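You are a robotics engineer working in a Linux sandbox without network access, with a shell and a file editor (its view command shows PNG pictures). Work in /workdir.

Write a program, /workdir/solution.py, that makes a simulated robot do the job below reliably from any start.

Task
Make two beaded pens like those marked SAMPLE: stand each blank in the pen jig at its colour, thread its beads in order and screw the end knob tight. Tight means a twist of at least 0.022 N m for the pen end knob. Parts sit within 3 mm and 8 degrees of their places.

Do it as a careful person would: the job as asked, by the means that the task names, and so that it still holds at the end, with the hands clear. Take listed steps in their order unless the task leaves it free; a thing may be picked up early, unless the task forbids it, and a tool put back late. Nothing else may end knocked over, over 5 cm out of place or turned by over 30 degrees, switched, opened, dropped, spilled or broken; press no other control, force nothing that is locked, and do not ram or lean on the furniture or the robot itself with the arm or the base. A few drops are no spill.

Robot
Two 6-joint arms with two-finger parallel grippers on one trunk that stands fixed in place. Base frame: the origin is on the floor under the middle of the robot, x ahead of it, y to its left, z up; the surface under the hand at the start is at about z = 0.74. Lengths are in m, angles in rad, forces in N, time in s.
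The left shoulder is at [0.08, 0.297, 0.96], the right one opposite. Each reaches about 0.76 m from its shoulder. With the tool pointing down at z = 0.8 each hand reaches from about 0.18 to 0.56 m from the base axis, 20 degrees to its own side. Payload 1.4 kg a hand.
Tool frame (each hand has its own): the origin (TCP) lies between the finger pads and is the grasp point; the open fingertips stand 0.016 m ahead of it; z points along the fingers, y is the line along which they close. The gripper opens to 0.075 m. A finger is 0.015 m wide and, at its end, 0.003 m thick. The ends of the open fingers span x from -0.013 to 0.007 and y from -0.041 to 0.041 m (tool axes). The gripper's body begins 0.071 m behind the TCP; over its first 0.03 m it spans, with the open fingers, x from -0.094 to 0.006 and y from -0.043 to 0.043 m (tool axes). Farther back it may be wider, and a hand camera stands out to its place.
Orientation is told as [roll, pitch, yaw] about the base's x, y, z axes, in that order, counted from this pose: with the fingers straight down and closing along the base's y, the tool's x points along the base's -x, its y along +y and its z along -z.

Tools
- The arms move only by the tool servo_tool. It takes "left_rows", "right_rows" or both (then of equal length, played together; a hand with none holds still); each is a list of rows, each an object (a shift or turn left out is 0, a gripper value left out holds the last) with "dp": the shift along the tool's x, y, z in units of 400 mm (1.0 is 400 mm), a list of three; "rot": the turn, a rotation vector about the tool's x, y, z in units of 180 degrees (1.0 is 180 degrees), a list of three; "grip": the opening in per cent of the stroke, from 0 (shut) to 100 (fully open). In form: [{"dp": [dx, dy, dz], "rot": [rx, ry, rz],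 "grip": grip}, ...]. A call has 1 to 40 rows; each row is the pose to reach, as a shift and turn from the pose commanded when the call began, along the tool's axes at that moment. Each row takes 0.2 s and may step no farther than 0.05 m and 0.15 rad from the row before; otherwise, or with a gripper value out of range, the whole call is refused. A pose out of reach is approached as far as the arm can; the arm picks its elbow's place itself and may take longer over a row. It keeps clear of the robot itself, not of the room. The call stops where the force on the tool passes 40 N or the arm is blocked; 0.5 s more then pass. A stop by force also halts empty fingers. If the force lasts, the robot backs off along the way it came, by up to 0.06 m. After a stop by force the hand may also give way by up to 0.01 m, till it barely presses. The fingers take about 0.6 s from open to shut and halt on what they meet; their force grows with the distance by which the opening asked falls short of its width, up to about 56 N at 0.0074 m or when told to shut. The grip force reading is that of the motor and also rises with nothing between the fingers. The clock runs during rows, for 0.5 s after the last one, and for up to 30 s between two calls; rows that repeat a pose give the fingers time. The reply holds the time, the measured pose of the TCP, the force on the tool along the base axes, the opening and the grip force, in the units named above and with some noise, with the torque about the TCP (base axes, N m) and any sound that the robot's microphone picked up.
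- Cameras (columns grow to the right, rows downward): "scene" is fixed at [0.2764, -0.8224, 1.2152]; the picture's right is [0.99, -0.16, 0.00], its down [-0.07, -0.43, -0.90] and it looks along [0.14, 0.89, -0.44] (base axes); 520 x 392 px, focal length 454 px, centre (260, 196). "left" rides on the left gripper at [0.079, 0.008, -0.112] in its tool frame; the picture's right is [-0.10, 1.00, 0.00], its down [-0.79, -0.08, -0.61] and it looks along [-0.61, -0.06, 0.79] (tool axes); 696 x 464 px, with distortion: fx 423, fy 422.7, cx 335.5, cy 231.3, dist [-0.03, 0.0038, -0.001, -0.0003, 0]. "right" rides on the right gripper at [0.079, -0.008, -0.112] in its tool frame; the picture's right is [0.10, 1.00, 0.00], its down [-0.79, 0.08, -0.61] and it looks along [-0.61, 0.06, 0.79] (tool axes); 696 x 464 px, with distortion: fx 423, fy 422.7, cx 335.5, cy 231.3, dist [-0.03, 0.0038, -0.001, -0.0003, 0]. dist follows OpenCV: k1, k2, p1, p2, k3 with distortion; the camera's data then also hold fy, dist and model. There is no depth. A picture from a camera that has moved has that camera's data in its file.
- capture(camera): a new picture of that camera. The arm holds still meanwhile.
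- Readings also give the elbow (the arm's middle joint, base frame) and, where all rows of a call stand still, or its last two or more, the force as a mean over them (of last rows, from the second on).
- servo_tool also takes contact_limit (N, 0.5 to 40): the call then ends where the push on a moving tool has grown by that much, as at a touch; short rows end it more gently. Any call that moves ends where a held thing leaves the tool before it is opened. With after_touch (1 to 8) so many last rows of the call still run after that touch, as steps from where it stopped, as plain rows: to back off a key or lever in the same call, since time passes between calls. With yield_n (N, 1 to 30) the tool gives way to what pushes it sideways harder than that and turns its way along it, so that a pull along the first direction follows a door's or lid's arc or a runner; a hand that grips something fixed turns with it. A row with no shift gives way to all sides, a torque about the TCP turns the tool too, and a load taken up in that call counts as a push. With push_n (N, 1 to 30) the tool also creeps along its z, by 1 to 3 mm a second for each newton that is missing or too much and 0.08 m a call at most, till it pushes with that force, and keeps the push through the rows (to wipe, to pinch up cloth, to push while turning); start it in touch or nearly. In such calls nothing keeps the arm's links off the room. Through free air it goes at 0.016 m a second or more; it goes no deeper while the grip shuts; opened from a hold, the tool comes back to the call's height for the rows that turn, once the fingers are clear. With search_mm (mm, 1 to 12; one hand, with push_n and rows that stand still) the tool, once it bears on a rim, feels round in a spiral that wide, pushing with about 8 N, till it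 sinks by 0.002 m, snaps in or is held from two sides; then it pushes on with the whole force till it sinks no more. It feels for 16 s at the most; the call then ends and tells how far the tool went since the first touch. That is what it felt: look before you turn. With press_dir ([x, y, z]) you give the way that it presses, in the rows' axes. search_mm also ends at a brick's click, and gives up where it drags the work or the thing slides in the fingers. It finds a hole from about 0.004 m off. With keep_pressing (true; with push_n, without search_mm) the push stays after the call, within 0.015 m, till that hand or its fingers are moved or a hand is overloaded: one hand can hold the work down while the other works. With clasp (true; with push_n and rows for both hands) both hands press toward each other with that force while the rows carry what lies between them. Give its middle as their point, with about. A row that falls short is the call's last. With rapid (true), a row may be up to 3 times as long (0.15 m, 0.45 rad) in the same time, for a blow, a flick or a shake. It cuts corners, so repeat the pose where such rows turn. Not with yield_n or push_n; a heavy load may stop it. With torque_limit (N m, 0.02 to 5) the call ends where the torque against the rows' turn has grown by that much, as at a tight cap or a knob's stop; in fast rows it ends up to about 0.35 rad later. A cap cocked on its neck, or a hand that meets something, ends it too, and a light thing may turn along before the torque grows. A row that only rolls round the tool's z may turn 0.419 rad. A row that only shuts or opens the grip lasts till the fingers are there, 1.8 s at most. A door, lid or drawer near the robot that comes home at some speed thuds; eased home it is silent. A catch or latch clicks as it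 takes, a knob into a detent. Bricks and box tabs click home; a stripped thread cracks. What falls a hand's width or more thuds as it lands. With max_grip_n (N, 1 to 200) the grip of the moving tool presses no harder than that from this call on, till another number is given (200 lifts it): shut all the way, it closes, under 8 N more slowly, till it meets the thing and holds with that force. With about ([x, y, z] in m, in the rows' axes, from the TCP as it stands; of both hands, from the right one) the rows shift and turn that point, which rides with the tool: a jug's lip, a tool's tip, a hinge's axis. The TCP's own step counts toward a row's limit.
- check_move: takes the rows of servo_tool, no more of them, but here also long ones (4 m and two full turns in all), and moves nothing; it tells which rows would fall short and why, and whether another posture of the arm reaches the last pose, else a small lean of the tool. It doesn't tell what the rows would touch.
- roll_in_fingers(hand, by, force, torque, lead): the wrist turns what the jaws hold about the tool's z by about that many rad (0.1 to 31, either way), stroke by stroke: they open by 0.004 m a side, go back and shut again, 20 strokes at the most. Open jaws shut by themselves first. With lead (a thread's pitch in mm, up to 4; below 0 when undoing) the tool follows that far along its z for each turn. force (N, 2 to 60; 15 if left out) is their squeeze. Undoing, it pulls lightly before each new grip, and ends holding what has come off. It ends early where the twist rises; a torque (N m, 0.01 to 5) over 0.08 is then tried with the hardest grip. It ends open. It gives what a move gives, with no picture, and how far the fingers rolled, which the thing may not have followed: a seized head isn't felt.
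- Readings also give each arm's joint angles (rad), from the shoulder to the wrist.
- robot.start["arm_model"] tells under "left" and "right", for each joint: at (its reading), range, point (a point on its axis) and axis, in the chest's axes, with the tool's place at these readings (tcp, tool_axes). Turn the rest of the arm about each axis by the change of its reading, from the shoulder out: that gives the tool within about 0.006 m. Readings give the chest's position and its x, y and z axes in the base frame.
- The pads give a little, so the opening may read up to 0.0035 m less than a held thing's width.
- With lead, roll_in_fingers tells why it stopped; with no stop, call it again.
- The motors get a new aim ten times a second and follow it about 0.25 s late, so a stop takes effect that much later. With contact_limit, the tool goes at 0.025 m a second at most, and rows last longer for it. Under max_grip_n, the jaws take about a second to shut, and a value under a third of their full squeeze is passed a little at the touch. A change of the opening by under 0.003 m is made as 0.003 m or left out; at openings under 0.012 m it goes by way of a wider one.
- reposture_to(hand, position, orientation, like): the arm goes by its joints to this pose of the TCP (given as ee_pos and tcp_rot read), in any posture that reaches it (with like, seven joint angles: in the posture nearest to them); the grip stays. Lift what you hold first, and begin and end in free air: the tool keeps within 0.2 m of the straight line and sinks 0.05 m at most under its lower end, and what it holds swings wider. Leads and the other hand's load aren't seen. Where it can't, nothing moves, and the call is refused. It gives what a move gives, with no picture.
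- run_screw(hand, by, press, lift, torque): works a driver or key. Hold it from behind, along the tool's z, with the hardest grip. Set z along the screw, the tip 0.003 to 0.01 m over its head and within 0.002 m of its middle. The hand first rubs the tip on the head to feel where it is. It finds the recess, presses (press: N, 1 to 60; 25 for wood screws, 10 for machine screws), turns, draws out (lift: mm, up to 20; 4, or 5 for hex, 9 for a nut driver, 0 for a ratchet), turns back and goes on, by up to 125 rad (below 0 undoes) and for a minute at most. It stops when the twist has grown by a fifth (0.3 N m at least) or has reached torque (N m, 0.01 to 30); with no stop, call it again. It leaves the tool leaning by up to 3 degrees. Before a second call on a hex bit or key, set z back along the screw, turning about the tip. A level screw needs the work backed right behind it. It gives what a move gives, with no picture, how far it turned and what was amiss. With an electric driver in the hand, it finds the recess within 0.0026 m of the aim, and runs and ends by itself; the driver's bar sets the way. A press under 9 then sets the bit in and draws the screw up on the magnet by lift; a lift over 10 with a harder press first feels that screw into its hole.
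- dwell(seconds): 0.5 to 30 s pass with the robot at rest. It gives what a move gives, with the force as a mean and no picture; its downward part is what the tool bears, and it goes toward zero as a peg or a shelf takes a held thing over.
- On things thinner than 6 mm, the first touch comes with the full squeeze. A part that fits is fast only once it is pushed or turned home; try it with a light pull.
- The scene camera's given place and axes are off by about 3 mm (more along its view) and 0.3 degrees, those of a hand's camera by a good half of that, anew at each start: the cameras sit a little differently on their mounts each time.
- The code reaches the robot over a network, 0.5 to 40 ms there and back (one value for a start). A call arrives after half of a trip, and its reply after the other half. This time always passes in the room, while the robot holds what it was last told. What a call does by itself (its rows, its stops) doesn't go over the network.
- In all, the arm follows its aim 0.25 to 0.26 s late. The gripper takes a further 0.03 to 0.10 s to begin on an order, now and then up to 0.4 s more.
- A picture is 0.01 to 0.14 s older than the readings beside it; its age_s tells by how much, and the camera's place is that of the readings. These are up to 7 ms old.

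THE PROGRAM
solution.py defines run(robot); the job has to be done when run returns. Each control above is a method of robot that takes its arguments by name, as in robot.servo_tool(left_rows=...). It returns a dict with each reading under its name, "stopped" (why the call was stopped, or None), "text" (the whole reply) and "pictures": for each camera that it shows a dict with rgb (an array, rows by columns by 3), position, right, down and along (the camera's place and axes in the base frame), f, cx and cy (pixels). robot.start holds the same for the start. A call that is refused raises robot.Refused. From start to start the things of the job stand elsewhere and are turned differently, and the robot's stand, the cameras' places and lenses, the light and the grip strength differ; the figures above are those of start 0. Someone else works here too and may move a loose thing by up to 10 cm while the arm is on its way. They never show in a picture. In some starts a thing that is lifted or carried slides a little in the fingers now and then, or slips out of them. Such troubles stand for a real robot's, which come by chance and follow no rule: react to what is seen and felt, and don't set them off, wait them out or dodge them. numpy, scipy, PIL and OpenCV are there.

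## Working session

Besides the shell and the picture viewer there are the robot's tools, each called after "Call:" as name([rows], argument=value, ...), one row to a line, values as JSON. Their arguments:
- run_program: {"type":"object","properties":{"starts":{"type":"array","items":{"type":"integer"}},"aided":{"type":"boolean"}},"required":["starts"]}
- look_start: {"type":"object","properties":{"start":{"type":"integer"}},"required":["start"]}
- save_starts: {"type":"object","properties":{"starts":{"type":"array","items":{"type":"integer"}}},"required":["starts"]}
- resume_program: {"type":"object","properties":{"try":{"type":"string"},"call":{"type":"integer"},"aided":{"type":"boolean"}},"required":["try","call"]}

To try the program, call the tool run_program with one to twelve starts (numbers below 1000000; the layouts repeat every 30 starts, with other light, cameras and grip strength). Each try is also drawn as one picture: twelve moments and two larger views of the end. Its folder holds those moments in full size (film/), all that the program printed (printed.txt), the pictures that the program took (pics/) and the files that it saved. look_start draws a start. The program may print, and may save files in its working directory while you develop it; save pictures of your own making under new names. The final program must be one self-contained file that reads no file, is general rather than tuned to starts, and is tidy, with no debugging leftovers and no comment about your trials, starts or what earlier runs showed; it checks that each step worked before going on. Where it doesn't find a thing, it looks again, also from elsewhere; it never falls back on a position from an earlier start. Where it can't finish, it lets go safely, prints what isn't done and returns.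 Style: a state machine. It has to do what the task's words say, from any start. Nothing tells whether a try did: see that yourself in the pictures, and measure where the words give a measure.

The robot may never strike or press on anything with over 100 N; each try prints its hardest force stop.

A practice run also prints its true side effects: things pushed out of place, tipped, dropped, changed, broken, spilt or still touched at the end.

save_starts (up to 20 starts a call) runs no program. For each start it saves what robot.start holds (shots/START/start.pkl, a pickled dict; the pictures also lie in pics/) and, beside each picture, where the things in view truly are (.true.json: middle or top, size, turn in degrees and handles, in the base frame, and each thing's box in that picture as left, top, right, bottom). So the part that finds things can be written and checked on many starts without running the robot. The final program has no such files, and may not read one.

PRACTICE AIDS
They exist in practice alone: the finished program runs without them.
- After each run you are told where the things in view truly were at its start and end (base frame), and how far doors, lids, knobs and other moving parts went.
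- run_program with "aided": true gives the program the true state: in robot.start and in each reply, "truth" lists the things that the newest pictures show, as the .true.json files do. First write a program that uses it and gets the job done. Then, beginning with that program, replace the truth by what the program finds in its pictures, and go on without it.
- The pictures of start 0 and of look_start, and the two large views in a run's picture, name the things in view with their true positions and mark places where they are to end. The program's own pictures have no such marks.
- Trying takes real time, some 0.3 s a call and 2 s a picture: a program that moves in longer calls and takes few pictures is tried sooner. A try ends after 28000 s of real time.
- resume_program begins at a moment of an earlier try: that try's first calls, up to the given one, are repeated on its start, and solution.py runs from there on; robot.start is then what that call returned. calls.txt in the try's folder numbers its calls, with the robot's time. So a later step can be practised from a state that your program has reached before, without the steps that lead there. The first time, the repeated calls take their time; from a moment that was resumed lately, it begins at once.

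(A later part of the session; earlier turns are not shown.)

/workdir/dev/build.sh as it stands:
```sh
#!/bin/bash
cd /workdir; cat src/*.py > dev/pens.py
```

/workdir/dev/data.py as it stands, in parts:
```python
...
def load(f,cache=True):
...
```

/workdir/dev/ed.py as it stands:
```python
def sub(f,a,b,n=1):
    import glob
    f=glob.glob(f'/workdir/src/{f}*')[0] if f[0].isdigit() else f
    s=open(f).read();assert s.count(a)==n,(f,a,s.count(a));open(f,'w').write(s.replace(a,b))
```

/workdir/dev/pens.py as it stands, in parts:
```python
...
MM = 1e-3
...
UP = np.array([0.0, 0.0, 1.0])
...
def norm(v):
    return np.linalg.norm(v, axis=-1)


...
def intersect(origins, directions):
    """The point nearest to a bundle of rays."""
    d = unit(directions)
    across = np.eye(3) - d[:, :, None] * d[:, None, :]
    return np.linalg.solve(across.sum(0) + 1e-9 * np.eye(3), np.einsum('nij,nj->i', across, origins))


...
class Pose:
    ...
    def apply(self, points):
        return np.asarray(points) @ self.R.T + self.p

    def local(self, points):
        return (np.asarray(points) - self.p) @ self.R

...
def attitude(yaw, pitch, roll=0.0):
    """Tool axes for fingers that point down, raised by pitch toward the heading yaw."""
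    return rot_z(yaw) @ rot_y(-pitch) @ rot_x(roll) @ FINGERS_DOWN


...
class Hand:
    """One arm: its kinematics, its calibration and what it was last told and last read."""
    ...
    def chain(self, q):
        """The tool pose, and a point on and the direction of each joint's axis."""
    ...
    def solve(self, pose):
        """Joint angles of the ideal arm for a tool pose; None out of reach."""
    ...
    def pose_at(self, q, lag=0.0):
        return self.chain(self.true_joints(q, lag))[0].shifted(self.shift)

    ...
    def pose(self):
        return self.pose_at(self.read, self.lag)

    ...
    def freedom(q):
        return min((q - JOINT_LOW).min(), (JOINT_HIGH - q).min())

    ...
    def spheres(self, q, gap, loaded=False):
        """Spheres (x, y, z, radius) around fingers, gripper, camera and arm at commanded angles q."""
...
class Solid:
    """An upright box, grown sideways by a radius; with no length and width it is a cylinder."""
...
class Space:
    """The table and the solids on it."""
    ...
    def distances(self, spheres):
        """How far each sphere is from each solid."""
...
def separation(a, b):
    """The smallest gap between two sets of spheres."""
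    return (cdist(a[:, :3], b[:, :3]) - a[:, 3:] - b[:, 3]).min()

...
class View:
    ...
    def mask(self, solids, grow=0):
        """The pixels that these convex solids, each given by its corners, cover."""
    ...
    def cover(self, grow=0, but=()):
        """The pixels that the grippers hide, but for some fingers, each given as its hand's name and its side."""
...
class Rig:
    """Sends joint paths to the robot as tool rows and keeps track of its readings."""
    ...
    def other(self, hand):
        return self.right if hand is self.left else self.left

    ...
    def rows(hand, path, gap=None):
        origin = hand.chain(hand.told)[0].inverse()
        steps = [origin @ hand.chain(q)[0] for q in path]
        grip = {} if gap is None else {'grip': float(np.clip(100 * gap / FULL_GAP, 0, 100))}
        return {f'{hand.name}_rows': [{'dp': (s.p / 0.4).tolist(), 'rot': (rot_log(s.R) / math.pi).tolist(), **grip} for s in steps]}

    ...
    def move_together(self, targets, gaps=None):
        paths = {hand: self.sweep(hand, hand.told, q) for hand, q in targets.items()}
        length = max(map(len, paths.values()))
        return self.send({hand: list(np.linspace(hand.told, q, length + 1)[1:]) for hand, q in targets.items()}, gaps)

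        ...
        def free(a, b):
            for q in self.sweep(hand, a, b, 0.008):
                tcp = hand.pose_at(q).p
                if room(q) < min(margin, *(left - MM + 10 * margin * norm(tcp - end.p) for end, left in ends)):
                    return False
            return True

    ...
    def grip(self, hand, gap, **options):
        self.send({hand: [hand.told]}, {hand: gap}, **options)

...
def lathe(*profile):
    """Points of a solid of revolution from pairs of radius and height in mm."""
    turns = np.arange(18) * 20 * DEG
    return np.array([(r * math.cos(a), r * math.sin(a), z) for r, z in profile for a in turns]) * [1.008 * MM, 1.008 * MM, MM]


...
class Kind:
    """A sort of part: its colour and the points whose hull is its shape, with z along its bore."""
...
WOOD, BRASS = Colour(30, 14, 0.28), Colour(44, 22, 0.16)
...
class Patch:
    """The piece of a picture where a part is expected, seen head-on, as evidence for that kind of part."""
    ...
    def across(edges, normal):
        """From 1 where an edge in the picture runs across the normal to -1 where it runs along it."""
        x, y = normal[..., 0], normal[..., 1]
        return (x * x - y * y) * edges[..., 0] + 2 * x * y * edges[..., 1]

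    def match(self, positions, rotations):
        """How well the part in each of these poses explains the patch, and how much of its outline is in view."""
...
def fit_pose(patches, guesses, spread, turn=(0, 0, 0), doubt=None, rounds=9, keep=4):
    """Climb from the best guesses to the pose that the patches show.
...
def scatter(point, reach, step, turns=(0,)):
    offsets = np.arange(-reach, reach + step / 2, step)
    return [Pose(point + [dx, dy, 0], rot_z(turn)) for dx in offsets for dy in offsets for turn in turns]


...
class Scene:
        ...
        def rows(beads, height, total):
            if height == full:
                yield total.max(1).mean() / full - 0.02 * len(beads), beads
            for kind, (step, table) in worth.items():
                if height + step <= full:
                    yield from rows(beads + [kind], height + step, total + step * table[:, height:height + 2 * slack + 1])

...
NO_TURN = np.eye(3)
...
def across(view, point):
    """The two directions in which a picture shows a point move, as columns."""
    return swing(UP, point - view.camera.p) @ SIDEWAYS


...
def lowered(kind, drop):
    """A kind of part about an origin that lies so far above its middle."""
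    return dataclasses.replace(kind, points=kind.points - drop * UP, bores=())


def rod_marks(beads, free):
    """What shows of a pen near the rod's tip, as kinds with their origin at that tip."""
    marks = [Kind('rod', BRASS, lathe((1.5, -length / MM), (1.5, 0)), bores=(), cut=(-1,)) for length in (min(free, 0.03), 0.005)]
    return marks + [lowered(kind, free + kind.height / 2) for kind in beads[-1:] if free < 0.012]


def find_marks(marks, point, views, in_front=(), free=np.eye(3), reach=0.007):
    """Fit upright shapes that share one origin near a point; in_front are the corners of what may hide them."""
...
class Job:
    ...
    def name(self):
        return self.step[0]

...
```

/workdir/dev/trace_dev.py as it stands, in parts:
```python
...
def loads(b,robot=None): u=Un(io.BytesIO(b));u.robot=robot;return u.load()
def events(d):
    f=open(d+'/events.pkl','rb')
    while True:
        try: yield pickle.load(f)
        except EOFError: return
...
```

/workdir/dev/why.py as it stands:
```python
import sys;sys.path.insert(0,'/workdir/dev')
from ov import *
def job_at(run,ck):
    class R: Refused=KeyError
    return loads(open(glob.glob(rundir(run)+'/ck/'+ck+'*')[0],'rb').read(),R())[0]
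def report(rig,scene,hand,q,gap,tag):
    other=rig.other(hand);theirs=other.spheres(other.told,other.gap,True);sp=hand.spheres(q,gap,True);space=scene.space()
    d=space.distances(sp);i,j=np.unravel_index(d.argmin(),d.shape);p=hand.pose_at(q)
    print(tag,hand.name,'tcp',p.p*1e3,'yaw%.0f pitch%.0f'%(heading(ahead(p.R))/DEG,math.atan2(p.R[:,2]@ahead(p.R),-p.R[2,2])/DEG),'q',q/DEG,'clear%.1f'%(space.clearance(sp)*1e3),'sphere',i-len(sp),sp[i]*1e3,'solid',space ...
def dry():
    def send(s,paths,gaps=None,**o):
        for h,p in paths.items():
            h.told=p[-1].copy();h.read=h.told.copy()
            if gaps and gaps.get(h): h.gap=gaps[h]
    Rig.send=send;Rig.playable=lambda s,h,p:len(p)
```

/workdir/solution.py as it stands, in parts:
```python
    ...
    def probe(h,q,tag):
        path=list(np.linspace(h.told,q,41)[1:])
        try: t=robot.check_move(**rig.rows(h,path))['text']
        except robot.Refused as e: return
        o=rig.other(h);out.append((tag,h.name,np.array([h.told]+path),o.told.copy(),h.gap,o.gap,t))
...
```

Call:
run_program(starts=[0])

```text
start 0: the program ran to its end; ended at 119 s after 626 calls; force stops 0; side effects: none; picture: runs/036_start0/film.png
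truly, at the start (base frame, m): pink pen blank middle [0.628, 0.148, 0.827], turned -69.0 degrees; cream ball bead middle [0.507, -0.273, 0.756], turned -90.0 degrees; gold spacer bead middle [0.331, -0.286, 0.744], turned -99.0 degrees; red book bead middle [0.427, 0.199, 0.759], turned -85.0 degrees; gold spacer bead middle [0.435, -0.091, 0.744], turned 151.0 degrees; pink ball bead middle [0.433, 0.034, 0.748], turned 176.0 degrees; teal pen blank middle [0.606, 0.204, 0.827], turned -69.0 degrees; purple cube bead middle [0.431, 0.153, 0.755], turned -85.0 degrees; yellow daisy bead middle [0.397, -0.357, 0.745], turned 22.0 degrees; white barrel bead middle [0.39, -0.192, 0.75], turned 99.0 degrees; gold spacer bead middle [0.447, -0.168, 0.752], turned 131.0 degrees; green ball bead middle [0.623, 0.038, 0.748], turned 132.0 degrees; pen end knob middle [0.423, 0.244, 0.756], turned -85.0 degrees; pen end knob middle [0.383, 0.149, 0.756], turned -85.0 degrees; blue ball bead middle [0.375, 0.24, 0.756], turned -85.0 degrees; bead board middle [0.405, 0.174, 0.746], turned -85.0 degrees
truly, at the end (base frame, m): pink pen blank middle [0.628, 0.148, 0.827], turned -69.0 degrees; cream ball bead middle [0.507, -0.273, 0.756], turned -90.0 degrees; gold spacer bead middle [0.331, -0.286, 0.744], turned -99.0 degrees; red book bead middle [0.427, 0.199, 0.759], turned -85.0 degrees; gold spacer bead middle [0.435, -0.091, 0.744], turned 151.0 degrees; pink ball bead middle [0.433, 0.034, 0.748], turned 176.0 degrees; teal pen blank middle [0.606, 0.204, 0.827], turned -69.0 degrees; purple cube bead middle [0.431, 0.153, 0.755], turned -85.0 degrees; yellow daisy bead middle [0.397, -0.357, 0.745], turned 22.0 degrees; white barrel bead middle [0.39, -0.192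, 0.75], turned 99.0 degrees; gold spacer bead middle [0.447, -0.168, 0.752], turned 131.0 degrees; green ball bead middle [0.623, 0.038, 0.748], turned 132.0 degrees; pen end knob middle [0.423, 0.244, 0.756], turned -85.0 degrees; pen end knob middle [0.383, 0.149, 0.756], turned -85.0 degrees; blue ball bead middle [0.375, 0.24, 0.756], turned -85.0 degrees; letter f block middle [0.453, 0.335, 0.752], turned -95.0 degrees
568
left hand would fall short: row 40 (row 40: the arm would meet the robot's body; short by 0.014 m and 0.035 rad; no clear posture reaches the last pose from here; it does with the tool turned by [-0.122, 0.227, 0.017] rad about the base axes)
every row is in reach
```

```bash
cd /workdir; cat > /tmp/t.py <<'E'
import sys;sys.path.insert(0,'/workdir/dev')
from why import *
D=pickle.load(open('/workdir/runs/036_start0/probe.pkl','rb'))
H={n:Hand(n,np.array([0,0,.96])) for n in('left','right')}
why=collections.Counter();body=[];arm=[];free=[]
for tag,n,path,qo,gap,go,t in D:
    h=H[n];o=H['left' if n=='right' else 'right']
    m=re.search(r'row ([\d, ]+)\(row (\d+): ([^;]*); short by ([\d.]+)',t)
    if not m: why['free']+=1;free.append((tag,h,path[-1],gap,o,qo,go));continue
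    why[m[3]]+=1;r=int(m[2])
    step=norm(h.chain(path[r])[0].p-h.chain(path[r-1])[0].p);f=max(0,1-float(m[4])/max(step,1e-4))
    q=path[r-1]+f*(path[r]-path[r-1])
    if 'body' in m[3]: body.append((h,q,gap))
    if 'other' in m[3]: arm.append((h,q,gap,o,qo,go))
print(why)
pickle.dump((body,arm,free),open('/tmp/guard.pkl','wb'))
for h,q,gap in body[:45]:
    sp=h.spheres(q,gap);d=np.hypot(sp[:,0],sp[:,1])-sp[:,3];i=d.argmin();j=(sp[:,0]-sp[:,3]+(abs(sp[:,1])>.2)).argmin()
    print(h.name[0],'rad %.0f'%(d[i]*1e3),i-len(sp),np.round(sp[i]*1e3),'| front',j-len(sp),np.round(sp[j]*1e3))
S=[]
for h,q,gap,o,qo,go in arm:
    a,b=h.spheres(q,gap),o.spheres(qo,go);d=cdist(a[:,:3],b[:,:3])-a[:,3:]-b[:,3];i,k=np.unravel_index(d.argmin(),d.shape);S.append((round(d.min()*1e3),int(i-len(a)),int(k-len(b))))
print(sorted(S)[::-1][:60]);print(np.percentile([s[0] for s in S],[5,25,50,75,95]),len(S),len(a))
E
python /tmp/t.py
```

```text
Counter({'free': 337, 'the arm would meet the other arm': 169, "the arm would meet the robot's body": 62})
l rad 156 -114 [165.   3. 782.   9.] | front -5 [ 136.  180. 1132.   50.]
l rad 147 -7 [ 170.   89. 1127.   45.] | front -4 [ 121.  182. 1071.   50.]
l rad 254 -1 [ 79. 293. 960.  50.] | front -116 [226. 196. 987.   9.]
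l rad 141 -6 [ 162.   92. 1118.   45.] | front -4 [ 125.  168. 1055.   50.]
l rad 239 -6 [  26.  283. 1218.   45.] | front -6 [  26.  283. 1218.   45.]
l rad 219 -6 [ -35.  262. 1194.   45.] | front -6 [ -35.  262. 1194.   45.]
l rad 230 -17 [ 76. 237. 988.  18.] | front -6 [-138.  334. 1105.   45.]
l rad 75 -17 [ 86. -35. 875.  18.] | front -5 [ 112.  189. 1145.   50.]
l rad 96 -17 [106.  41. 874.  18.] | front -8 [ 118.  199. 1173.   45.]
l rad 250 -12 [ 113.  273. 1197.   45.] | front -6 [ -77.  370. 1159.   45.]
l rad 201 -17 [177. 128. 846.  18.] | front -8 [ 185.  199. 1151.   45.]
l rad 150 -14 [ 153.  113. 1027.   40.] | front -11 [ 119.  181. 1104.   45.]
l rad 110 -12 [ 134.   77. 1011.   45.] | front -5 [  94.  198. 1152.   50.]
l rad 100 -11 [ 139.   42. 1040.   45.] | front -4 [  91.  200. 1094.   50.]
l rad 64 -14 [ 103.   17. 1022.   40.] | front -7 [  75.  200. 1192.   45.]
l rad 216 -114 [194. 113. 834.   9.] | front -12 [ 196.  193. 1049.   45.]
l rad 156 -14 [ 157.  116. 1026.   40.] | front -11 [ 119.  188. 1098.   45.]
l rad 137 -11 [ 161.   84. 1093.   45.] | front -7 [ 115.  183. 1187.   45.]
l rad 177 -16 [155. 148. 968.  37.] | front -13 [ 128.  190. 1039.   40.]
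l rad 68 -17 [ 86.  -8. 889.  18.] | front -8 [ 108.  174. 1176.   45.]
l rad 102 -12 [ 140.   43. 1082.   45.] | front -7 [  98.  180. 1191.   45.]
l rad 162 -9 [ 172.  116. 1111.   45.] | front -5 [ 122.  198. 1146.   50.]
l rad 255 -3 [  33.  303. 1054.   50.] | front -124 [205. 192. 907.   9.]
l rad 93 -17 [110. -10. 873.  18.] | front -5 [ 100.  188. 1146.   50.]
l rad 262 -1 [ 80. 301. 960.  50.] | front -1 [ 80. 301. 960.  50.]
l rad 252 -17 [152. 223. 876.  18.] | front -27 [256. 194. 851.  16.]
l rad 236 -17 [172. 187. 868.  18.] | front -17 [172. 187. 868.  18.]
l rad 145 -17 [159.  37. 873.  18.] | front -6 [ 127.  188. 1200.   45.]
l rad 126 -14 [ 131.  102. 1044.   40.] | front -10 [ 100.  187. 1142.   45.]
l rad 254 -1 [ 79. 293. 960.  50.] | front -114 [230. 187. 954.   9.]
l rad 103 -7 [ 143.   36. 1070.   45.] | front -3 [  93.  194. 1013.   50.]
l rad 140 -5 [ 151.  116. 1060.   50.] | front -3 [ 110.  199. 1010.   50.]
l rad 95 -12 [ 135.   38. 1056.   45.] | front -6 [  92.  187. 1205.   45.]
l rad 126 -6 [ 156.   69. 1089.   45.] | front -3 [ 103.  197. 1012.   50.]
r rad 199 -17 [ 181. -120.  847.   18.] | front -17 [ 181. -120.  847.   18.]
r rad 206 -17 [ 146. -170.  874.   18.] | front -11 [ 156. -200. 1104.   45.]
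r rad 71 -7 [ 110.  -35. 1083.   45.] | front -3 [  80. -194. 1018.   50.]
r rad 134 -17 [140.  60. 873.  18.] | front -4 [ 113. -192. 1083.   50.]
r rad 140 -8 [ 162.  -90. 1129.   45.] | front -4 [ 110. -198. 1088.   50.]
r rad 146 -50 [144. -58. 971.   9.] | front -38 [ 124. -112.  912.    9.]
r rad 128 -10 [ 160.  -64. 1063.   45.] | front -4 [ 103. -199. 1091.   50.]
r rad 249 -5 [   4. -299. 1157.   50.] | front -6 [ -14. -298. 1207.   45.]
r rad 87 -8 [ 130.  -22. 1050.   45.] | front -3 [  86. -195. 1018.   50.]
r rad 255 -1 [  79. -295.  960.   50.] | front -44 [ 227. -198. 1032.    9.]
r rad 161 -38 [169.  16. 832.   9.] | front -5 [ 117. -199. 1148.   50.]
[(57, -22, -114), (40, -31, -116), (38, -122, -112), (35, -50, -120), (24, -50, -122), (20, -24, -122), (14, -23, -36), (11, -50, -27), (9, -38, -114), (8, -31, -168), (8, -34, -126), (7, -33, -68), (7, -36, -60), (5, -124, -50), (4, -50, -124), (2, -16, -60), (2, -60, -33), (1, -50, -23), (-1, -38, -114), (-3, -126, -22), (-4, -23, -50), (-4, -27, -67), (-5, -23, -50), (-6, -46, -128), (-7, -26, -135), (-7, -135, -120), (-8, -31, -163), (-8, -39, -188), (-8, -45, -173), (-9, -131, -104), (-10, -23, -50), (-10, -28, -122), (-10, -50, -33), (-10, -55, -170), (-10, -71, -30), (-10, -118, -49), (-10, -126, -24), (-11, -31, -126), (-11, -65, -27), (-11, -136, -36), (-12, -50, -23), (-12, -60, -23), (-12, -60, -118), (-13, -33, -67), (-13, -50, -115), (-13, -60, -132), (-14, -32, -179), (-14, -43, -114), (-14, -49, -118), (-14, -55, -114), (-14, -60, -116), (-14, -126, -62), (-14, -144, -28), (-15, -24, -34), (-15, -25, -132), (-15, -27, -83), (-15, -30, -72), (-15, -35, -40), (-15, -35, -118), (-15, -50, -36)]
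[-31.6 -24.  -18.  -12.    8.6] 169 188
```

```bash
cd /workdir; cat > solution.py <<'E'
import sys;sys.path.insert(0,'/workdir/dev')
from trace_dev import *
def run(robot):
    rig=Rig(robot);rng=np.random.default_rng(1);out=[]
    for h in rig.hands: rig.move_together({h:h.rest})
    def ask(h,path):
        try: t=robot.check_move(**rig.rows(h,path))['text']
        except robot.Refused as e: return None,''
        m=re.search(r'\(row (\d+): ([^;]*);',t)
        return (int(m[1]),m[2]) if m else (0,'')
    def probe(h,q,tag):
        path=np.linspace(h.told,q,21);r,why=ask(h,list(path[1:]));o=rig.other(h)
        if not r or 'meet' not in why: return 0
        fine=list(path[1:r])+list(np.linspace(path[r-1],path[r],21)[1:]);r2,why=ask(h,fine)
        if r2 and r2>=r: out.append((tag,h.name,fine[r2-1],o.told.copy(),h.gap,o.gap,why));return 1
        return 0
    for h in rig.hands:
        n=0;k=0
        while n<45 and k<160:
            q=h.solve(Pose(np.array([rng.uniform(.14,.33),rng.uniform(-.25,.3)*h.side,rng.uniform(.745,.9)]),attitude(rng.uniform(-1.5,.6)*h.side,rng.uniform(-.2,1.5),rng.normal()*.2)))
            if q is None or h.freedom(q)<.05: continue
            n+=probe(h,q,'body');k+=1
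    for k in range(8):
        o=rig.hands[k%2];h=rig.other(o);rig.move_together({h:h.rest})
        while True:
            p=Pose(np.array([.5,rng.uniform(-.05,.05),1.02]),attitude(rng.uniform(-.4,.3)*o.side,rng.uniform(.3,1.4),rng.normal()*.1));q=o.solve(p)
            if q is not None and o.freedom(q)>.1 and separation(o.spheres(q,.075),h.spheres(h.told,.075))>.07: break
        rig.move_together({o:q},{o:(.075,.012)[k//2%2]});rig.grip(h,0.002);n=0
        while n<24:
            q=h.solve(Pose(p.apply([rng.uniform(-.1,.03),0,rng.uniform(-.16,-.03)]),attitude(rng.uniform(-1.6,-1)*h.side,rng.uniform(.8,1.6),rng.normal()*.2)))
            if q is None or h.freedom(q)<.05: continue
            probe(h,q,'arm');n+=1
        rig.move_together({o:o.rest})
    pickle.dump(out,open('probe.pkl','wb'));print(len(out))
E
```

```text
(no output)
```

Call:
run_program(starts=[0])

```text
start 0: the program ran to its end; ended at 76 s after 670 calls; force stops 0; side effects: none; picture: runs/037_start0/film.png
truly, at the start (base frame, m): pink pen blank middle [0.628, 0.148, 0.827], turned -69.0 degrees; cream ball bead middle [0.507, -0.273, 0.756], turned -90.0 degrees; gold spacer bead middle [0.331, -0.286, 0.744], turned -99.0 degrees; red book bead middle [0.427, 0.199, 0.759], turned -85.0 degrees; gold spacer bead middle [0.435, -0.091, 0.744], turned 151.0 degrees; pink ball bead middle [0.433, 0.034, 0.748], turned 176.0 degrees; teal pen blank middle [0.606, 0.204, 0.827], turned -69.0 degrees; purple cube bead middle [0.431, 0.153, 0.755], turned -85.0 degrees; yellow daisy bead middle [0.397, -0.357, 0.745], turned 22.0 degrees; white barrel bead middle [0.39, -0.192, 0.75], turned 99.0 degrees; gold spacer bead middle [0.447, -0.168, 0.752], turned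 131.0 degrees; green ball bead middle [0.623, 0.038, 0.748], turned 132.0 degrees; pen end knob middle [0.423, 0.244, 0.756], turned -85.0 degrees; pen end knob middle [0.383, 0.149, 0.756], turned -85.0 degrees; blue ball bead middle [0.375, 0.24, 0.756], turned -85.0 degrees; bead board middle [0.405, 0.174, 0.746], turned -85.0 degrees
truly, at the end (base frame, m): pink pen blank middle [0.628, 0.148, 0.827], turned -69.0 degrees; cream ball bead middle [0.507, -0.273, 0.756], turned -90.0 degrees; gold spacer bead middle [0.331, -0.286, 0.744], turned -99.0 degrees; red book bead middle [0.427, 0.199, 0.759], turned -85.0 degrees; gold spacer bead middle [0.435, -0.091, 0.744], turned 151.0 degrees; pink ball bead middle [0.433, 0.034, 0.748], turned 176.0 degrees; teal pen blank middle [0.606, 0.204, 0.827], turned -69.0 degrees; purple cube bead middle [0.431, 0.153, 0.755], turned -85.0 degrees; yellow daisy bead middle [0.397, -0.357, 0.745], turned 22.0 degrees; white barrel bead middle [0.39, -0.192, 0.75], turned 99.0 degrees; gold spacer bead middle [0.447, -0.168, 0.752], turned 131.0 degrees; green ball bead middle [0.623, 0.038, 0.748], turned 132.0 degrees; pen end knob middle [0.423, 0.244, 0.756], turned -85.0 degrees; pen end knob middle [0.383, 0.149, 0.756], turned -85.0 degrees; blue ball bead middle [0.375, 0.24, 0.756], turned -85.0 degrees; letter f block middle [0.453, 0.335, 0.752], turned -95.0 degrees
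235
```

```bash
cd /workdir; cat > /tmp/t.py <<'E'
import sys;sys.path.insert(0,'/workdir/dev')
from why import *
D=pickle.load(open('/workdir/runs/037_start0/probe.pkl','rb'))
H={n:Hand(n,np.array([0,0,.96])) for n in('left','right')}
R=[];B=[]
low=Space([Solid(0,0,.5,.84,0,.3,.8)]);
for tag,n,q,qo,gap,go,why in D:
    h=H[n];o=H['left' if n=='right' else 'right'];a=h.spheres(q,gap)
    if 'other' in why:
        b=o.spheres(qo,go);l=o.pose_at(qo).local(h.pose_at(q).apply([0,0,.015]))*1e3
        R.append((round(separation(a,b)*1e3),int(go*1e3),*np.int32([l[0],abs(l[1]),l[2]]).tolist()))
    else:
        d=low.distances(a)[:,0];i=d.argmin();m=np.hypot(a[:,0],a[:,1])-a[:,3];j=m.argmin()
        B.append((round(d[i]*1e3),int(i-len(a)),np.int32(a[i,:3]*1e3).tolist(),round(m[j]*1e3),int(j-len(a)),np.int32(a[j,:3]*1e3).tolist()))
print(sorted(R)[::-1][:70]);print(len(R))
for b in sorted(B)[::2]: print(*b)
E
python /tmp/t.py
```

```text
[(52, 75, 6, 123, -121), (51, 75, -13, 95, -107), (49, 75, 44, 130, 159), (45, 12, -55, 82, -116), (44, 75, 124, 130, 140), (41, 75, 7, 87, -101), (37, 12, -36, 98, -40), (36, 12, -15, 87, -89), (35, 75, -37, 70, -132), (33, 75, -64, 75, -104), (32, 75, 116, 182, 91), (30, 75, -18, 63, -111), (29, 75, 0, 104, -115), (29, 75, -48, 92, -82), (28, 75, -23, 60, -114), (27, 75, 48, 146, 111), (26, 12, -27, 75, -46), (24, 75, 15, 70, -136), (23, 12, -81, 78, -61), (21, 75, 2, 42, -115), (20, 12, -89, 36, -115), (19, 12, -96, 19, -114), (18, 75, 12, 29, -119), (17, 75, -15, 77, -78), (16, 75, 40, 67, -100), (16, 75, 24, 69, -116), (16, 75, 17, 65, -103), (16, 12, -88, 41, -109), (15, 75, 27, 81, -57), (15, 75, 20, 89, -52), (15, 75, -19, 78, -75), (15, 75, -57, 75, -75), (15, 12, -19, 64, -87), (13, 75, 41, 63, -109), (13, 75, -40, 75, -74), (12,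 75, -55, 42, -119), (12, 12, -86, 25, -107), (11, 12, 36, 22, -118), (11, 12, -61, 62, -83), (11, 12, -62, 42, -105), (10, 75, 42, 65, -101), (10, 75, -67, 36, -109), (10, 75, -73, 43, -101), (10, 12, 40, 46, -114), (10, 12, -14, 40, -103), (8, 75, 24, 61, -101), (8, 75, -83, 20, -113), (8, 12, -11, 56, -36), (7, 75, 12, 13, -99), (6, 12, -35, 59, -63), (5, 75, -37, 76, -62), (4, 75, -40, 59, -72), (4, 12, -66, 47, -45), (4, 12, -67, 29, -100), (2, 12, -38, 55, -70), (2, 11, -81, 6, -121), (1, 75, -27, 52, -83), (1, 75, -49, 74, -59), (0, 12, -89, 0, -95), (-1, 75, 19, 49, -88), (-1, 75, -12, 18, -128), (-1, 12, -73, 20, -110), (-2, 12, -40, 47, -42), (-2, 11, -79, 0, -102), (-3, 75, 26, 8, -120), (-3, 75, -74, 34, -90), (-3, 12, -8, 43, -85), (-3, 12, -14, 18, -105), (-3, 11, -91, 6, -89), (-4, 75, 27, 12, -79)]
150
-41 -15 [133, 71, 836] 109 -14 [136, 60, 914]
-29 -15 [157, 81, 826] 134 -12 [152, 94, 962]
-22 -15 [155, 115, 854] 150 -12 [153, 120, 990]
-13 -15 [159, 70, 862] 91 -10 [130, -37, 1040]
-1 -15 [163, 42, 873] 127 -12 [141, 97, 997]
3 -17 [171, -183, 835] 96 -7 [136, 32, 1091]
5 -114 [163, 156, 825] 209 -124 [194, 97, 843]
5 -17 [173, -101, 799] 116 -7 [146, 65, 1115]
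6 -17 [173, -55, 800] 159 -11 [174, -106, 1040]
7 -17 [175, -97, 809] 98 -8 [139, 31, 1103]
8 -17 [175, -119, 821] 179 -38 [188, 5, 863]
8 -17 [175, -86, 825] 178 -17 [175, -86, 825]
9 -17 [174, 9, 852] 103 -10 [142, -39, 1092]
9 -17 [177, -43, 835] 125 -10 [158, -60, 1080]
10 -17 [175, 75, 851] 84 -10 [123, -36, 1091]
11 -17 [150, 0, 868] 111 -11 [145, -56, 1100]
11 -17 [178, -5, 820] 101 -12 [130, 65, 1009]
12 -17 [119, -37, 870] 108 -17 [119, -37, 870]
12 -17 [173, -113, 859] 175 -11 [176, -129, 1089]
13 -138 [169, 76, 850] 166 -114 [157, 75, 875]
13 -83 [166, 12, 842] 146 -38 [153, 19, 896]
13 -38 [172, -78, 839] 180 -38 [172, -78, 839]
13 -17 [104, 15, 870] 87 -17 [104, 15, 870]
13 -17 [117, 0, 871] 100 -17 [117, 0, 871]
13 -17 [156, -109, 870] 121 -6 [153, 61, 1078]
14 -164 [166, -145, 845] 89 -7 [127, 40, 1114]
14 -138 [170, -75, 849] 141 -7 [166, 82, 1130]
14 -128 [166, 141, 856] 203 -114 [157, 140, 868]
14 -52 [162, -45, 859] 149 -38 [152, -42, 869]
14 -17 [163, -269, 868] 250 -38 [213, -147, 854]
15 -145 [168, -149, 850] 137 -9 [161, 82, 1113]
15 -88 [164, 122, 850] 87 -12 [128, -27, 1088]
15 -17 [175, -35, 860] 139 -8 [163, 83, 1130]
16 -145 [170, -108, 849] 58 -17 [72, -22, 890]
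16 -17 [143, 220, 873] 246 -17 [143, 220, 873]
17 -184 [141, 252, 858] 250 -122 [169, 195, 929]
18 -108 [162, 155, 855] 104 -17 [55, 108, 967]
24 -17 [81, -188, 881] 187 -17 [81, -188, 881]
39 -184 [152, 208, 880] 167 -13 [104, 178, 1136]
64 -98 [207, -242, 872] 254 -3 [8, -303, 1037]
70 -1 [77, -291, 960] 241 -38 [178, -175, 986]
70 -1 [78, -293, 960] 254 -1 [78, -293, 960]
70 -1 [79, -297, 960] 255 -3 [37, -303, 1056]
```

```bash
cd /workdir; cat > dev/trod.py <<'E'
import sys;sys.path.insert(0,'/workdir/dev')
from ov import *
def cases(pats):
  for pat in pats:
    for d in sorted(glob.glob(f'/workdir/runs/{pat}*')):
        held=None
        for c,st,name,b,r in events(d):
            if name=='follow_held': held=(b,r)
            if name=='find_marks' and st in('thread','start_knob'):
                try: a,k=loads(b);ha,_=loads(held[0]);hr=loads(held[1])
                except Exception as e: continue
                if a[0][0].name=='rod' and len(a)==4 and not k and len(a[2])==2: yield d.split('/')[-1],c,a,loads(r),ha[0],hr
def truth_tip(vs,part,hr,tip):
    key='knob' if part.kind is KNOB else part.kind.name
    T=[t for v in vs for t in v.truth]
    b=[t for t in T if 'pen blank' in t['name'] and norm((np.array(t['centre'])-tip)[:2])<.03];p=[t for t in T if key in t['name'] and norm(np.array(t['centre'])-hr.pose.p)<.02]
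    if not b or not p: return None
    return np.r_[b[0]['centre'][:2],TIP]+hr.pose.p-p[0]['centre']
if __name__=='__main__':
  for run,c,a,r,part,hr in cases(sys.argv[1:]):
    marks,tip,vs,front=a
    t=truth_tip(vs,part,hr,tip)
    s=[find_marks(marks,tip,[v],front,across(v,tip),.014) for v in vs]
    p=intersect(np.array([v.camera.p for v in vs]),np.array([f.pose.p-v.camera.p for f,v in zip(s,vs)]))
    f=find_marks(marks,p,vs,front,reach=.003)
    q=[find_marks(marks,f.pose.p,[v],front,across(v,tip)*.2,.001).quality for v in vs]
    print(run[2]+run[9:],c,part.kind.name[:5],'old %.2f'%r.quality,'' if t is None else np.int32(np.round((r.pose.p-t)*1e3)),'single %.2f %.2f'%(s[0].quality,s[1].quality),'new %.2f %.2f'%tuple(q),'' if t is None else np.int32(np.round((f.pose.p-t)*1e3)),'d%.1f'%(norm(f.pose.p-r.pose.p)*1e3),flush=True)
E
time python dev/trod.py 035 028 > /tmp/rod.txt; wc -l /tmp/rod.txt; python - <<'E'
import re
for l in open('/tmp/rod.txt'):
    n=[float(x) for x in re.findall(r'\d\.\d\d',l)];d=float(l.split('d')[-1])
    if min(n)<1.0 or d>1.2: print(re.sub(' +',' ',l),end='')
E
```

```text
92 /tmp/rod.txt
531 140 cream old 1.19 [ 1 -2 1] single 1.56 1.46 new 1.50 0.02 [-6 -7 -1] d9.0
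531 427 green old 1.18 [ 0 0 -1] single 1.52 0.90 new 1.53 0.93 [ 0 0 -1] d0.1
531 585 gold old 0.99 [-2 -1 0] single 0.53 1.49 new 0.52 1.50 [-1 0 0] d0.2
531 840 end k old 0.97 [0 0 0] single 0.84 1.33 new 0.82 1.28 [-3 5 0] d5.8
533 312 purpl old 1.00 [-8 -3 4] single 1.94 1.54 new 1.97 1.54 [-1 0 -2] d9.0
533 625 purpl old 1.27 [-7 0 3] single 1.90 1.26 new 1.66 1.26 [-7 0 -2] d5.0
533 726 purpl old 0.96 [-5 -2 4] single 1.90 1.53 new 1.93 1.56 [ 1 0 -2] d8.7
535 139 cream old 1.34 [-2 0 -1] single 1.67 1.76 new 0.96 1.57 [-2 0 -4] d3.1
535 185 gold old 1.27 [-1 0 -1] single 1.63 1.67 new 0.10 1.67 [-4 1 -1] d3.9
535 319 red b old 1.51 [-1 0 -8] single 1.70 1.53 new 1.72 1.65 [-1 0 -2] d6.2
535 687 gold old 1.16 [-3 0 -2] single 0.81 1.70 new 0.79 1.72 [-3 0 -2] d0.3
535 722 pink old 1.03 [ 0 1 -2] single 0.46 1.62 new 0.46 1.64 [ 0 1 -2] d0.0
537 510 yello old 1.19 [ 0 -1 -2] single 1.51 1.53 new 1.39 0.06 [-5 -4 -8] d9.3
537 578 gold old 1.13 [-1 -1 -1] single 0.68 1.60 new 0.68 1.62 [-1 -1 -2] d0.4
548 361 cream old 1.28 [-2 -1 -1] single 0.88 1.74 new 0.81 1.75 [-3 -1 -1] d0.2
84 247 yello old 1.05 [ 0 0 -1] single 1.52 1.41 new 1.49 0.04 [-10 -5 -11] d14.3
84 279 white old 1.07 [ 0 1 -1] single 1.32 1.32 new 1.32 0.06 [-10 -5 -7] d12.6
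84 317 gold old 1.01 [ 1 1 -2] single 0.64 1.40 new 0.63 1.40 [ 1 1 -2] d0.2
84 461 cream old 1.21 [-1 0 -1] single 1.64 1.57 new 1.60 0.01 [-9 -6 -8] d12.4
84 504 gold old 1.28 [-1 -1 -1] single 1.63 1.48 new 1.27 1.42 [-1 -1 -8] d6.6
84 572 gold old 1.10 [-1 0 -1] single 0.91 1.28 new 0.91 1.27 [-3 0 -2] d2.1
84 606 pink old 0.99 [-3 2 -1] single 0.85 1.39 new 0.64 1.41 [ 0 1 -1] d2.6
84 618 pink old 1.03 [-1 2 -1] single 0.88 1.36 new 0.76 1.37 [-1 2 -1] d0.5
87 477 purpl old 1.56 [-1 0 -2] single 1.51 1.80 new 1.45 1.59 [-1 0 -6] d4.1
87 565 white old 1.32 [-1 0 -1] single 0.98 1.68 new 1.01 1.71 [-1 0 -1] d0.0
87 603 gold old 1.21 [-3 -1 0] single 1.12 1.54 new 0.86 1.54 [-3 -1 -2] d2.5
89 470 yello old 1.27 [-1 -1 -2] single 1.59 1.29 new 1.60 1.11 [-2 -1 -6] d4.8
89 507 white old 1.30 [ 0 1 -1] single 1.58 1.41 new 1.59 1.19 [ 0 1 -7] d5.5
89 575 green old 1.11 [-1 0 -1] single 1.05 1.32 new 0.96 1.30 [-1 0 -1] d0.1
89 614 end k old 1.12 [-1 0 0] single 0.99 1.27 new 1.00 1.24 [-1 0 0] d0.3
real	0m41.556s
user	0m40.468s
sys	0m1.038s
```

```bash
cd /workdir; cat > /tmp/t.py <<'E'
import sys;sys.path.insert(0,'/workdir/dev')
from trod import *
def find_rod(marks,point,views,in_front):
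    prior=Pose(point,NO_TURN)
    patches=[[Patch(view,prior,kind,view.cover(1)|view.mask(in_front,2),.016) for kind in marks] for view in views]
    offs=np.moveaxis(np.mgrid[-11:12,-11:12,-6:7:2],0,-1).reshape(-1,3)*MM
    fit=fit_pose(sum(patches,[]),[Pose(point+o,NO_TURN) for o in offs],MM*np.eye(3),doubt=lambda p,R:0.06*np.log1p((norm(p-point)/.003)**2/2),rounds=9)
    q=[]
    for ps in patches:
        s,seen=np.mean([p.match(fit.pose.p[None],fit.pose.R[None]) for p in ps],0);q.append(s[0]/max(seen[0],.35))
    return fit,q
for run,c,a,r,part,hr in cases(sys.argv[1:]):
    marks,tip,vs,front=a
    t=truth_tip(vs,part,hr,tip)
    f,q=find_rod(marks,tip,vs,front)
    print(run[2]+run[9:],c,part.kind.name[:5],'old %.2f'%r.quality,'' if t is None else np.int32(np.round((r.pose.p-t)*1e3)),'new %.2f %.2f'%tuple(q),'' if t is None else np.int32(np.round((f.pose.p-t)*1e3)),'d%.1f'%(norm(f.pose.p-r.pose.p)*1e3),flush=True)
E
time python /tmp/t.py 035 028 > /tmp/rod.txt; wc -l /tmp/rod.txt; python - <<'E'
import re
for l in open('/tmp/rod.txt'):
    n=[float(x) for x in re.findall(r'\d\.\d\d',l)];d=float(l.split('d')[-1])
    if min(n)<.9 or d>1.2: print(re.sub(' +',' ',l),end='')
E
```

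```text
92 /tmp/rod.txt
531 427 green old 1.18 [ 0 0 -1] new 1.50 0.86 [ 0 0 -1] d0.1
531 585 gold old 0.99 [-2 -1 0] new 0.52 1.47 [-1 -1 0] d0.1
531 840 end k old 0.97 [0 0 0] new 0.61 1.32 [0 0 0] d0.1
533 312 purpl old 1.00 [-8 -3 4] new 1.90 1.52 [-1 -1 -2] d9.0
533 625 purpl old 1.27 [-7 0 3] new 1.67 1.25 [-7 0 -2] d5.1
533 726 purpl old 0.96 [-5 -2 4] new 1.88 1.51 [ 1 0 -2] d8.7
535 185 gold old 1.27 [-1 0 -1] new 0.86 1.66 [-1 0 -1] d0.1
535 319 red b old 1.51 [-1 0 -8] new 1.70 1.66 [-1 0 -2] d6.4
535 687 gold old 1.16 [-3 0 -2] new 0.60 1.69 [-3 0 -2] d0.0
535 722 pink old 1.03 [ 0 1 -2] new 0.43 1.61 [ 0 1 -2] d0.1
537 510 yello old 1.19 [ 0 -1 -2] new 0.85 1.52 [ 0 -1 -2] d0.0
537 578 gold old 1.13 [-1 -1 -1] new 0.63 1.59 [-1 -1 -1] d0.1
548 361 cream old 1.28 [-2 -1 -1] new 0.80 1.75 [-2 -1 -1] d0.1
84 247 yello old 1.05 [ 0 0 -1] new 0.70 1.40 [ 0 0 -1] d0.0
84 279 white old 1.07 [ 0 1 -1] new 0.82 1.31 [ 0 1 -1] d0.0
84 317 gold old 1.01 [ 1 1 -2] new 0.61 1.40 [ 1 1 -2] d0.1
84 461 cream old 1.21 [-1 0 -1] new 0.86 1.56 [-1 0 -1] d0.1
84 572 gold old 1.10 [-1 0 -1] new 0.88 1.28 [-1 0 -1] d0.0
84 606 pink old 0.99 [-3 2 -1] new 0.61 1.39 [-3 2 -1] d0.1
84 618 pink old 1.03 [-1 2 -1] new 0.72 1.34 [-1 2 -1] d0.0
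87 603 gold old 1.21 [-3 -1 0] new 0.87 1.53 [-3 -1 0] d0.1
89 470 yello old 1.27 [-1 -1 -2] new 1.59 1.11 [-1 -1 -8] d6.2
89 507 white old 1.30 [ 0 1 -1] new 1.60 1.17 [ 0 1 -8] d7.3
real	0m32.906s
user	0m30.323s
sys	0m3.765s
```

```bash
cd /workdir; rm -f tmp/a.png; python dev/ov.py 6 find_marks 028_start9:470 028_start9:507 035_start35:319 035_start33:625 035_start35:722 035_start31:585;  grep -h "find_marks rod" runs/035*/log.txt | sed 's/.*at\[//;s/\].*//' | awk '{print int($3+0.5)}' | sort | uniq -c | tr '\n' ' '
```

```text
      2 883       3 885       1 888       1 891       3 894       3 895       1 896       1 898       1 899       1 900       4 902       7 903      10 904      16 905      24 906      44 907      46 908      42 909      13 910       3 911       1 912       3 913 
```

View /workdir/tmp/a.png

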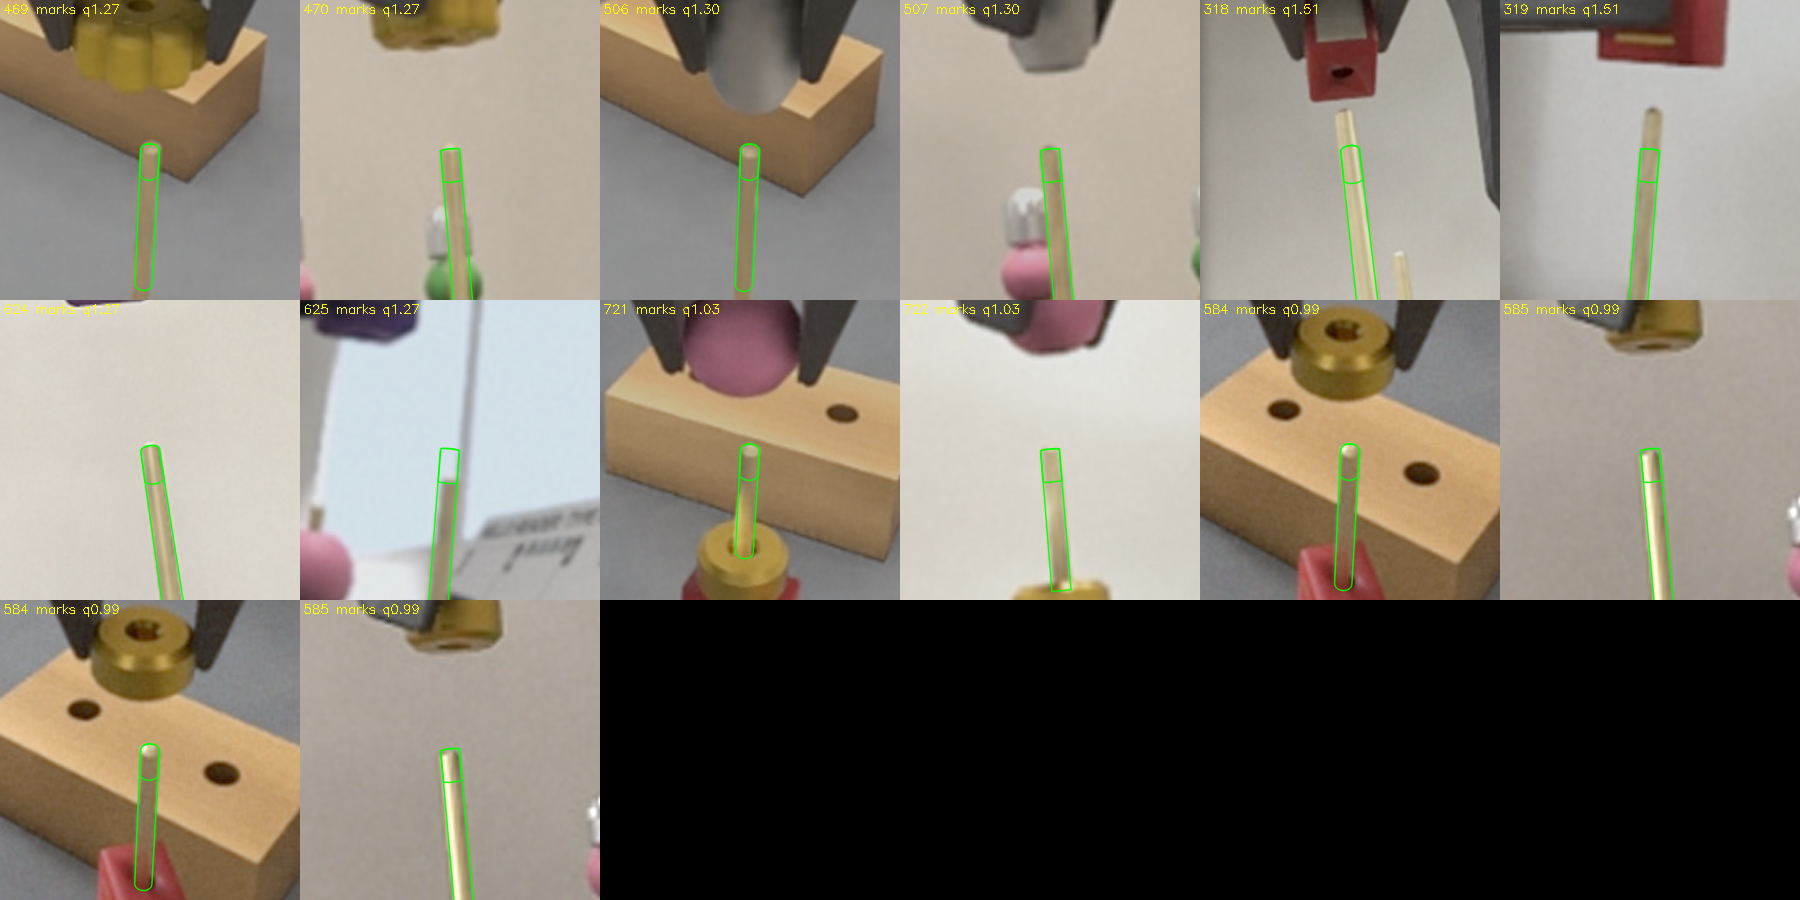

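```bash
cd /workdir; python - <<'E'
import sys;sys.path.insert(0,'dev')
from ed import sub
sub('75','''def rod_marks(beads, free):
    """What shows of a pen near the rod's tip, as kinds with their origin at that tip."""
    marks = [Kind('rod', BRASS, lathe((1.5, -length / MM), (1.5, 0)), bores=(), cut=(-1,)) for length in (min(free, 0.03), 0.005)]
    return marks + [lowered(kind, free + kind.height / 2) for kind in beads[-1:] if free < 0.012]
''','''def rod_marks(beads, free):
    """What shows of a pen near the rod's tip, as kinds with their origin at that tip."""
    marks = [Kind('rod', BRASS, lathe((1.5, -length / MM), (1.5, 0)), bores=(), cut=(-1,)) for length in (min(free, 0.03), 0.005)]
    return marks + [lowered(kind, free + kind.height / 2) for kind in beads[-1:] if free < 0.012]


def find_tip(marks, tip, views, in_front, reach, rise):
    """The rod's tip, within reach beside and rise above or below a point, and how well the last view shows the rod there."""
    beyond = Kind('rod', BRASS, lathe((1.5, 1.5), (1.5, 6)), bores=(), cut=(-1, 1))
    patches = [[Patch(view, Pose(tip, NO_TURN), kind, view.cover(1) | view.mask([in_front], 2), reach + 0.006)
                for kind in [beyond] + marks] for view in views]

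    def doubt(positions, rotations):
        goes_on = np.mean([np.maximum(own[0].match(positions, rotations)[0], 0) for own in patches], 0)
        return 0.4 * goes_on + 0.0006 / reach * np.log1p((norm(positions - tip) / (3 * MM)) ** 2 / 2)

    guesses = [pose for high in np.arange(-rise, rise + MM, 2 * MM) for pose in scatter(tip + high * UP, reach, MM)]
    pose = fit_pose([patch for own in patches for patch in own[1:]], guesses, np.diag([MM, MM, min(rise, MM)]), doubt=doubt).pose
    score, seen = np.mean([patch.match(pose.p[None], pose.R[None]) for patch in patches[-1][1:]], 0)
    return pose.p, score[0] / max(seen[0], 0.35)
''')
E
sh dev/build.sh; cat > /tmp/t.py <<'E'
import sys;sys.path.insert(0,'/workdir/dev')
from trod import *
for pat in sys.argv[1:]:
  for d in sorted(glob.glob(f'/workdir/runs/{pat}*')):
    for c,st,name,b,r in events(d):
        if name=='follow_held': held=(b,r)
        if name=='find_marks' and st in('thread','start_knob'):
            a,k=loads(b)
            if a[0][0].name!='rod' or k or len(a[2])<2: continue
            part=loads(held[0])[0][0];hr=loads(held[1]);r=loads(r);marks,tip,vs,front=a[:4]
            mode=0 if len(a)==4 else 1 if a[5]==.003 else 2
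            t=truth_tip(vs,part,hr,tip)
            if mode==0: last=None
            p,q=find_tip(marks,tip if mode==0 or last is None else last,vs,front[0],*[(.011,.006),(.003,.002),(.005,0)][mode]);last=p
            print(d.split('/')[-1][2]+d.split('/')[-1][9:],c,mode,part.kind.name[:5],'old','[]' if t is None else np.int32(np.round((r.pose.p-t)*1e3)),'new q%.2f'%q,'[]' if t is None else np.int32(np.round((p-t)*1e3)),'d%.1f'%(norm(p-r.pose.p)*1e3),flush=True)
E
time python /tmp/t.py 035 028 > /tmp/rod.txt; wc -l /tmp/rod.txt; python - <<'E'
import re,collections
Q=collections.defaultdict(list)
for l in open('/tmp/rod.txt'):
    q=float(re.search(r'q(-?[\d.]+)',l)[1]);d=float(l.split('d')[-1]);m=l.split()[2];Q[m].append(q)
    if q<.8 and m!='2' or d>1.5: print(re.sub(' +',' ',l),end='')
import numpy as np
for m in Q: print(m,np.percentile(Q[m],[0,5,25,50]))
E
```

```text
316 /tmp/rod.txt
531 140 0 cream old [ 1 -2 1] new q1.45 [ 1 -2 6] d4.4
531 669 1 end k old [2 1 2] new q0.75 [2 1 2] d0.1
531 676 1 end k old [1 1 2] new q0.14 [1 1 2] d0.1
531 683 1 end k old [0 0 2] new q0.80 [1 0 6] d4.0
531 686 2 end k old [1 0 3] new q0.16 [2 1 7] d4.2
533 312 0 purpl old [-8 -3 4] new q1.50 [-1 -1 -2] d8.9
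533 318 1 purpl old [-9 -3 3] new q1.40 [-1 0 -3] d9.7
533 323 1 purpl old [-12 -4 0] new q1.47 [-2 0 -2] d11.2
533 328 1 purpl old [-12 -4 -2] new q1.48 [-1 0 -3] d12.1
533 331 2 purpl old [-13 -4 -2] new q0.79 [-1 0 -3] d12.7
533 625 0 purpl old [-7 0 3] new q0.66 [-7 0 3] d0.1
533 630 1 purpl old [-7 0 0] new q-0.05 [-7 0 0] d0.1
533 726 0 purpl old [-5 -2 4] new q1.50 [ 1 0 -2] d8.7
535 238 1 red b old [ 0 -1 -4] new q1.58 [ 0 -1 -2] d1.8
535 241 2 red b old [-3 -2 -4] new q1.38 [-3 -2 -2] d1.8
535 311 1 red b old [-4 -2 -8] new q1.51 [-4 -2 -6] d1.6
535 314 2 red b old [ 1 0 -7] new q1.42 [ 1 0 -6] d1.6
535 319 0 red b old [-1 0 -8] new q1.65 [-1 0 -2] d6.2
535 329 1 red b old [ 3 0 -10] new q1.41 [ 3 0 -3] d6.3
535 333 1 red b old [ 0 -2 -12] new q1.37 [ 0 -2 -9] d3.1
537 264 0 cream old [ 0 0 -5] new q1.40 [ 0 0 -4] d1.6
84 606 0 pink old [-3 2 -1] new q1.39 [ 0 1 -1] d2.5
87 299 0 red b old [-3 -2 -4] new q1.34 [-3 -2 -2] d1.7
87 320 1 red b old [-1 0 -7] new q1.38 [-1 0 -5] d2.7
87 323 2 red b old [ 0 0 -9] new q1.01 [ 0 0 -6] d2.7
0 [0.66  1.052 1.35  1.535]
1 [-0.05   0.989  1.325  1.455]
2 [-0.12    0.8345  1.16    1.355 ]
real	1m20.835s
user	1m16.522s
sys	0m5.734s
```

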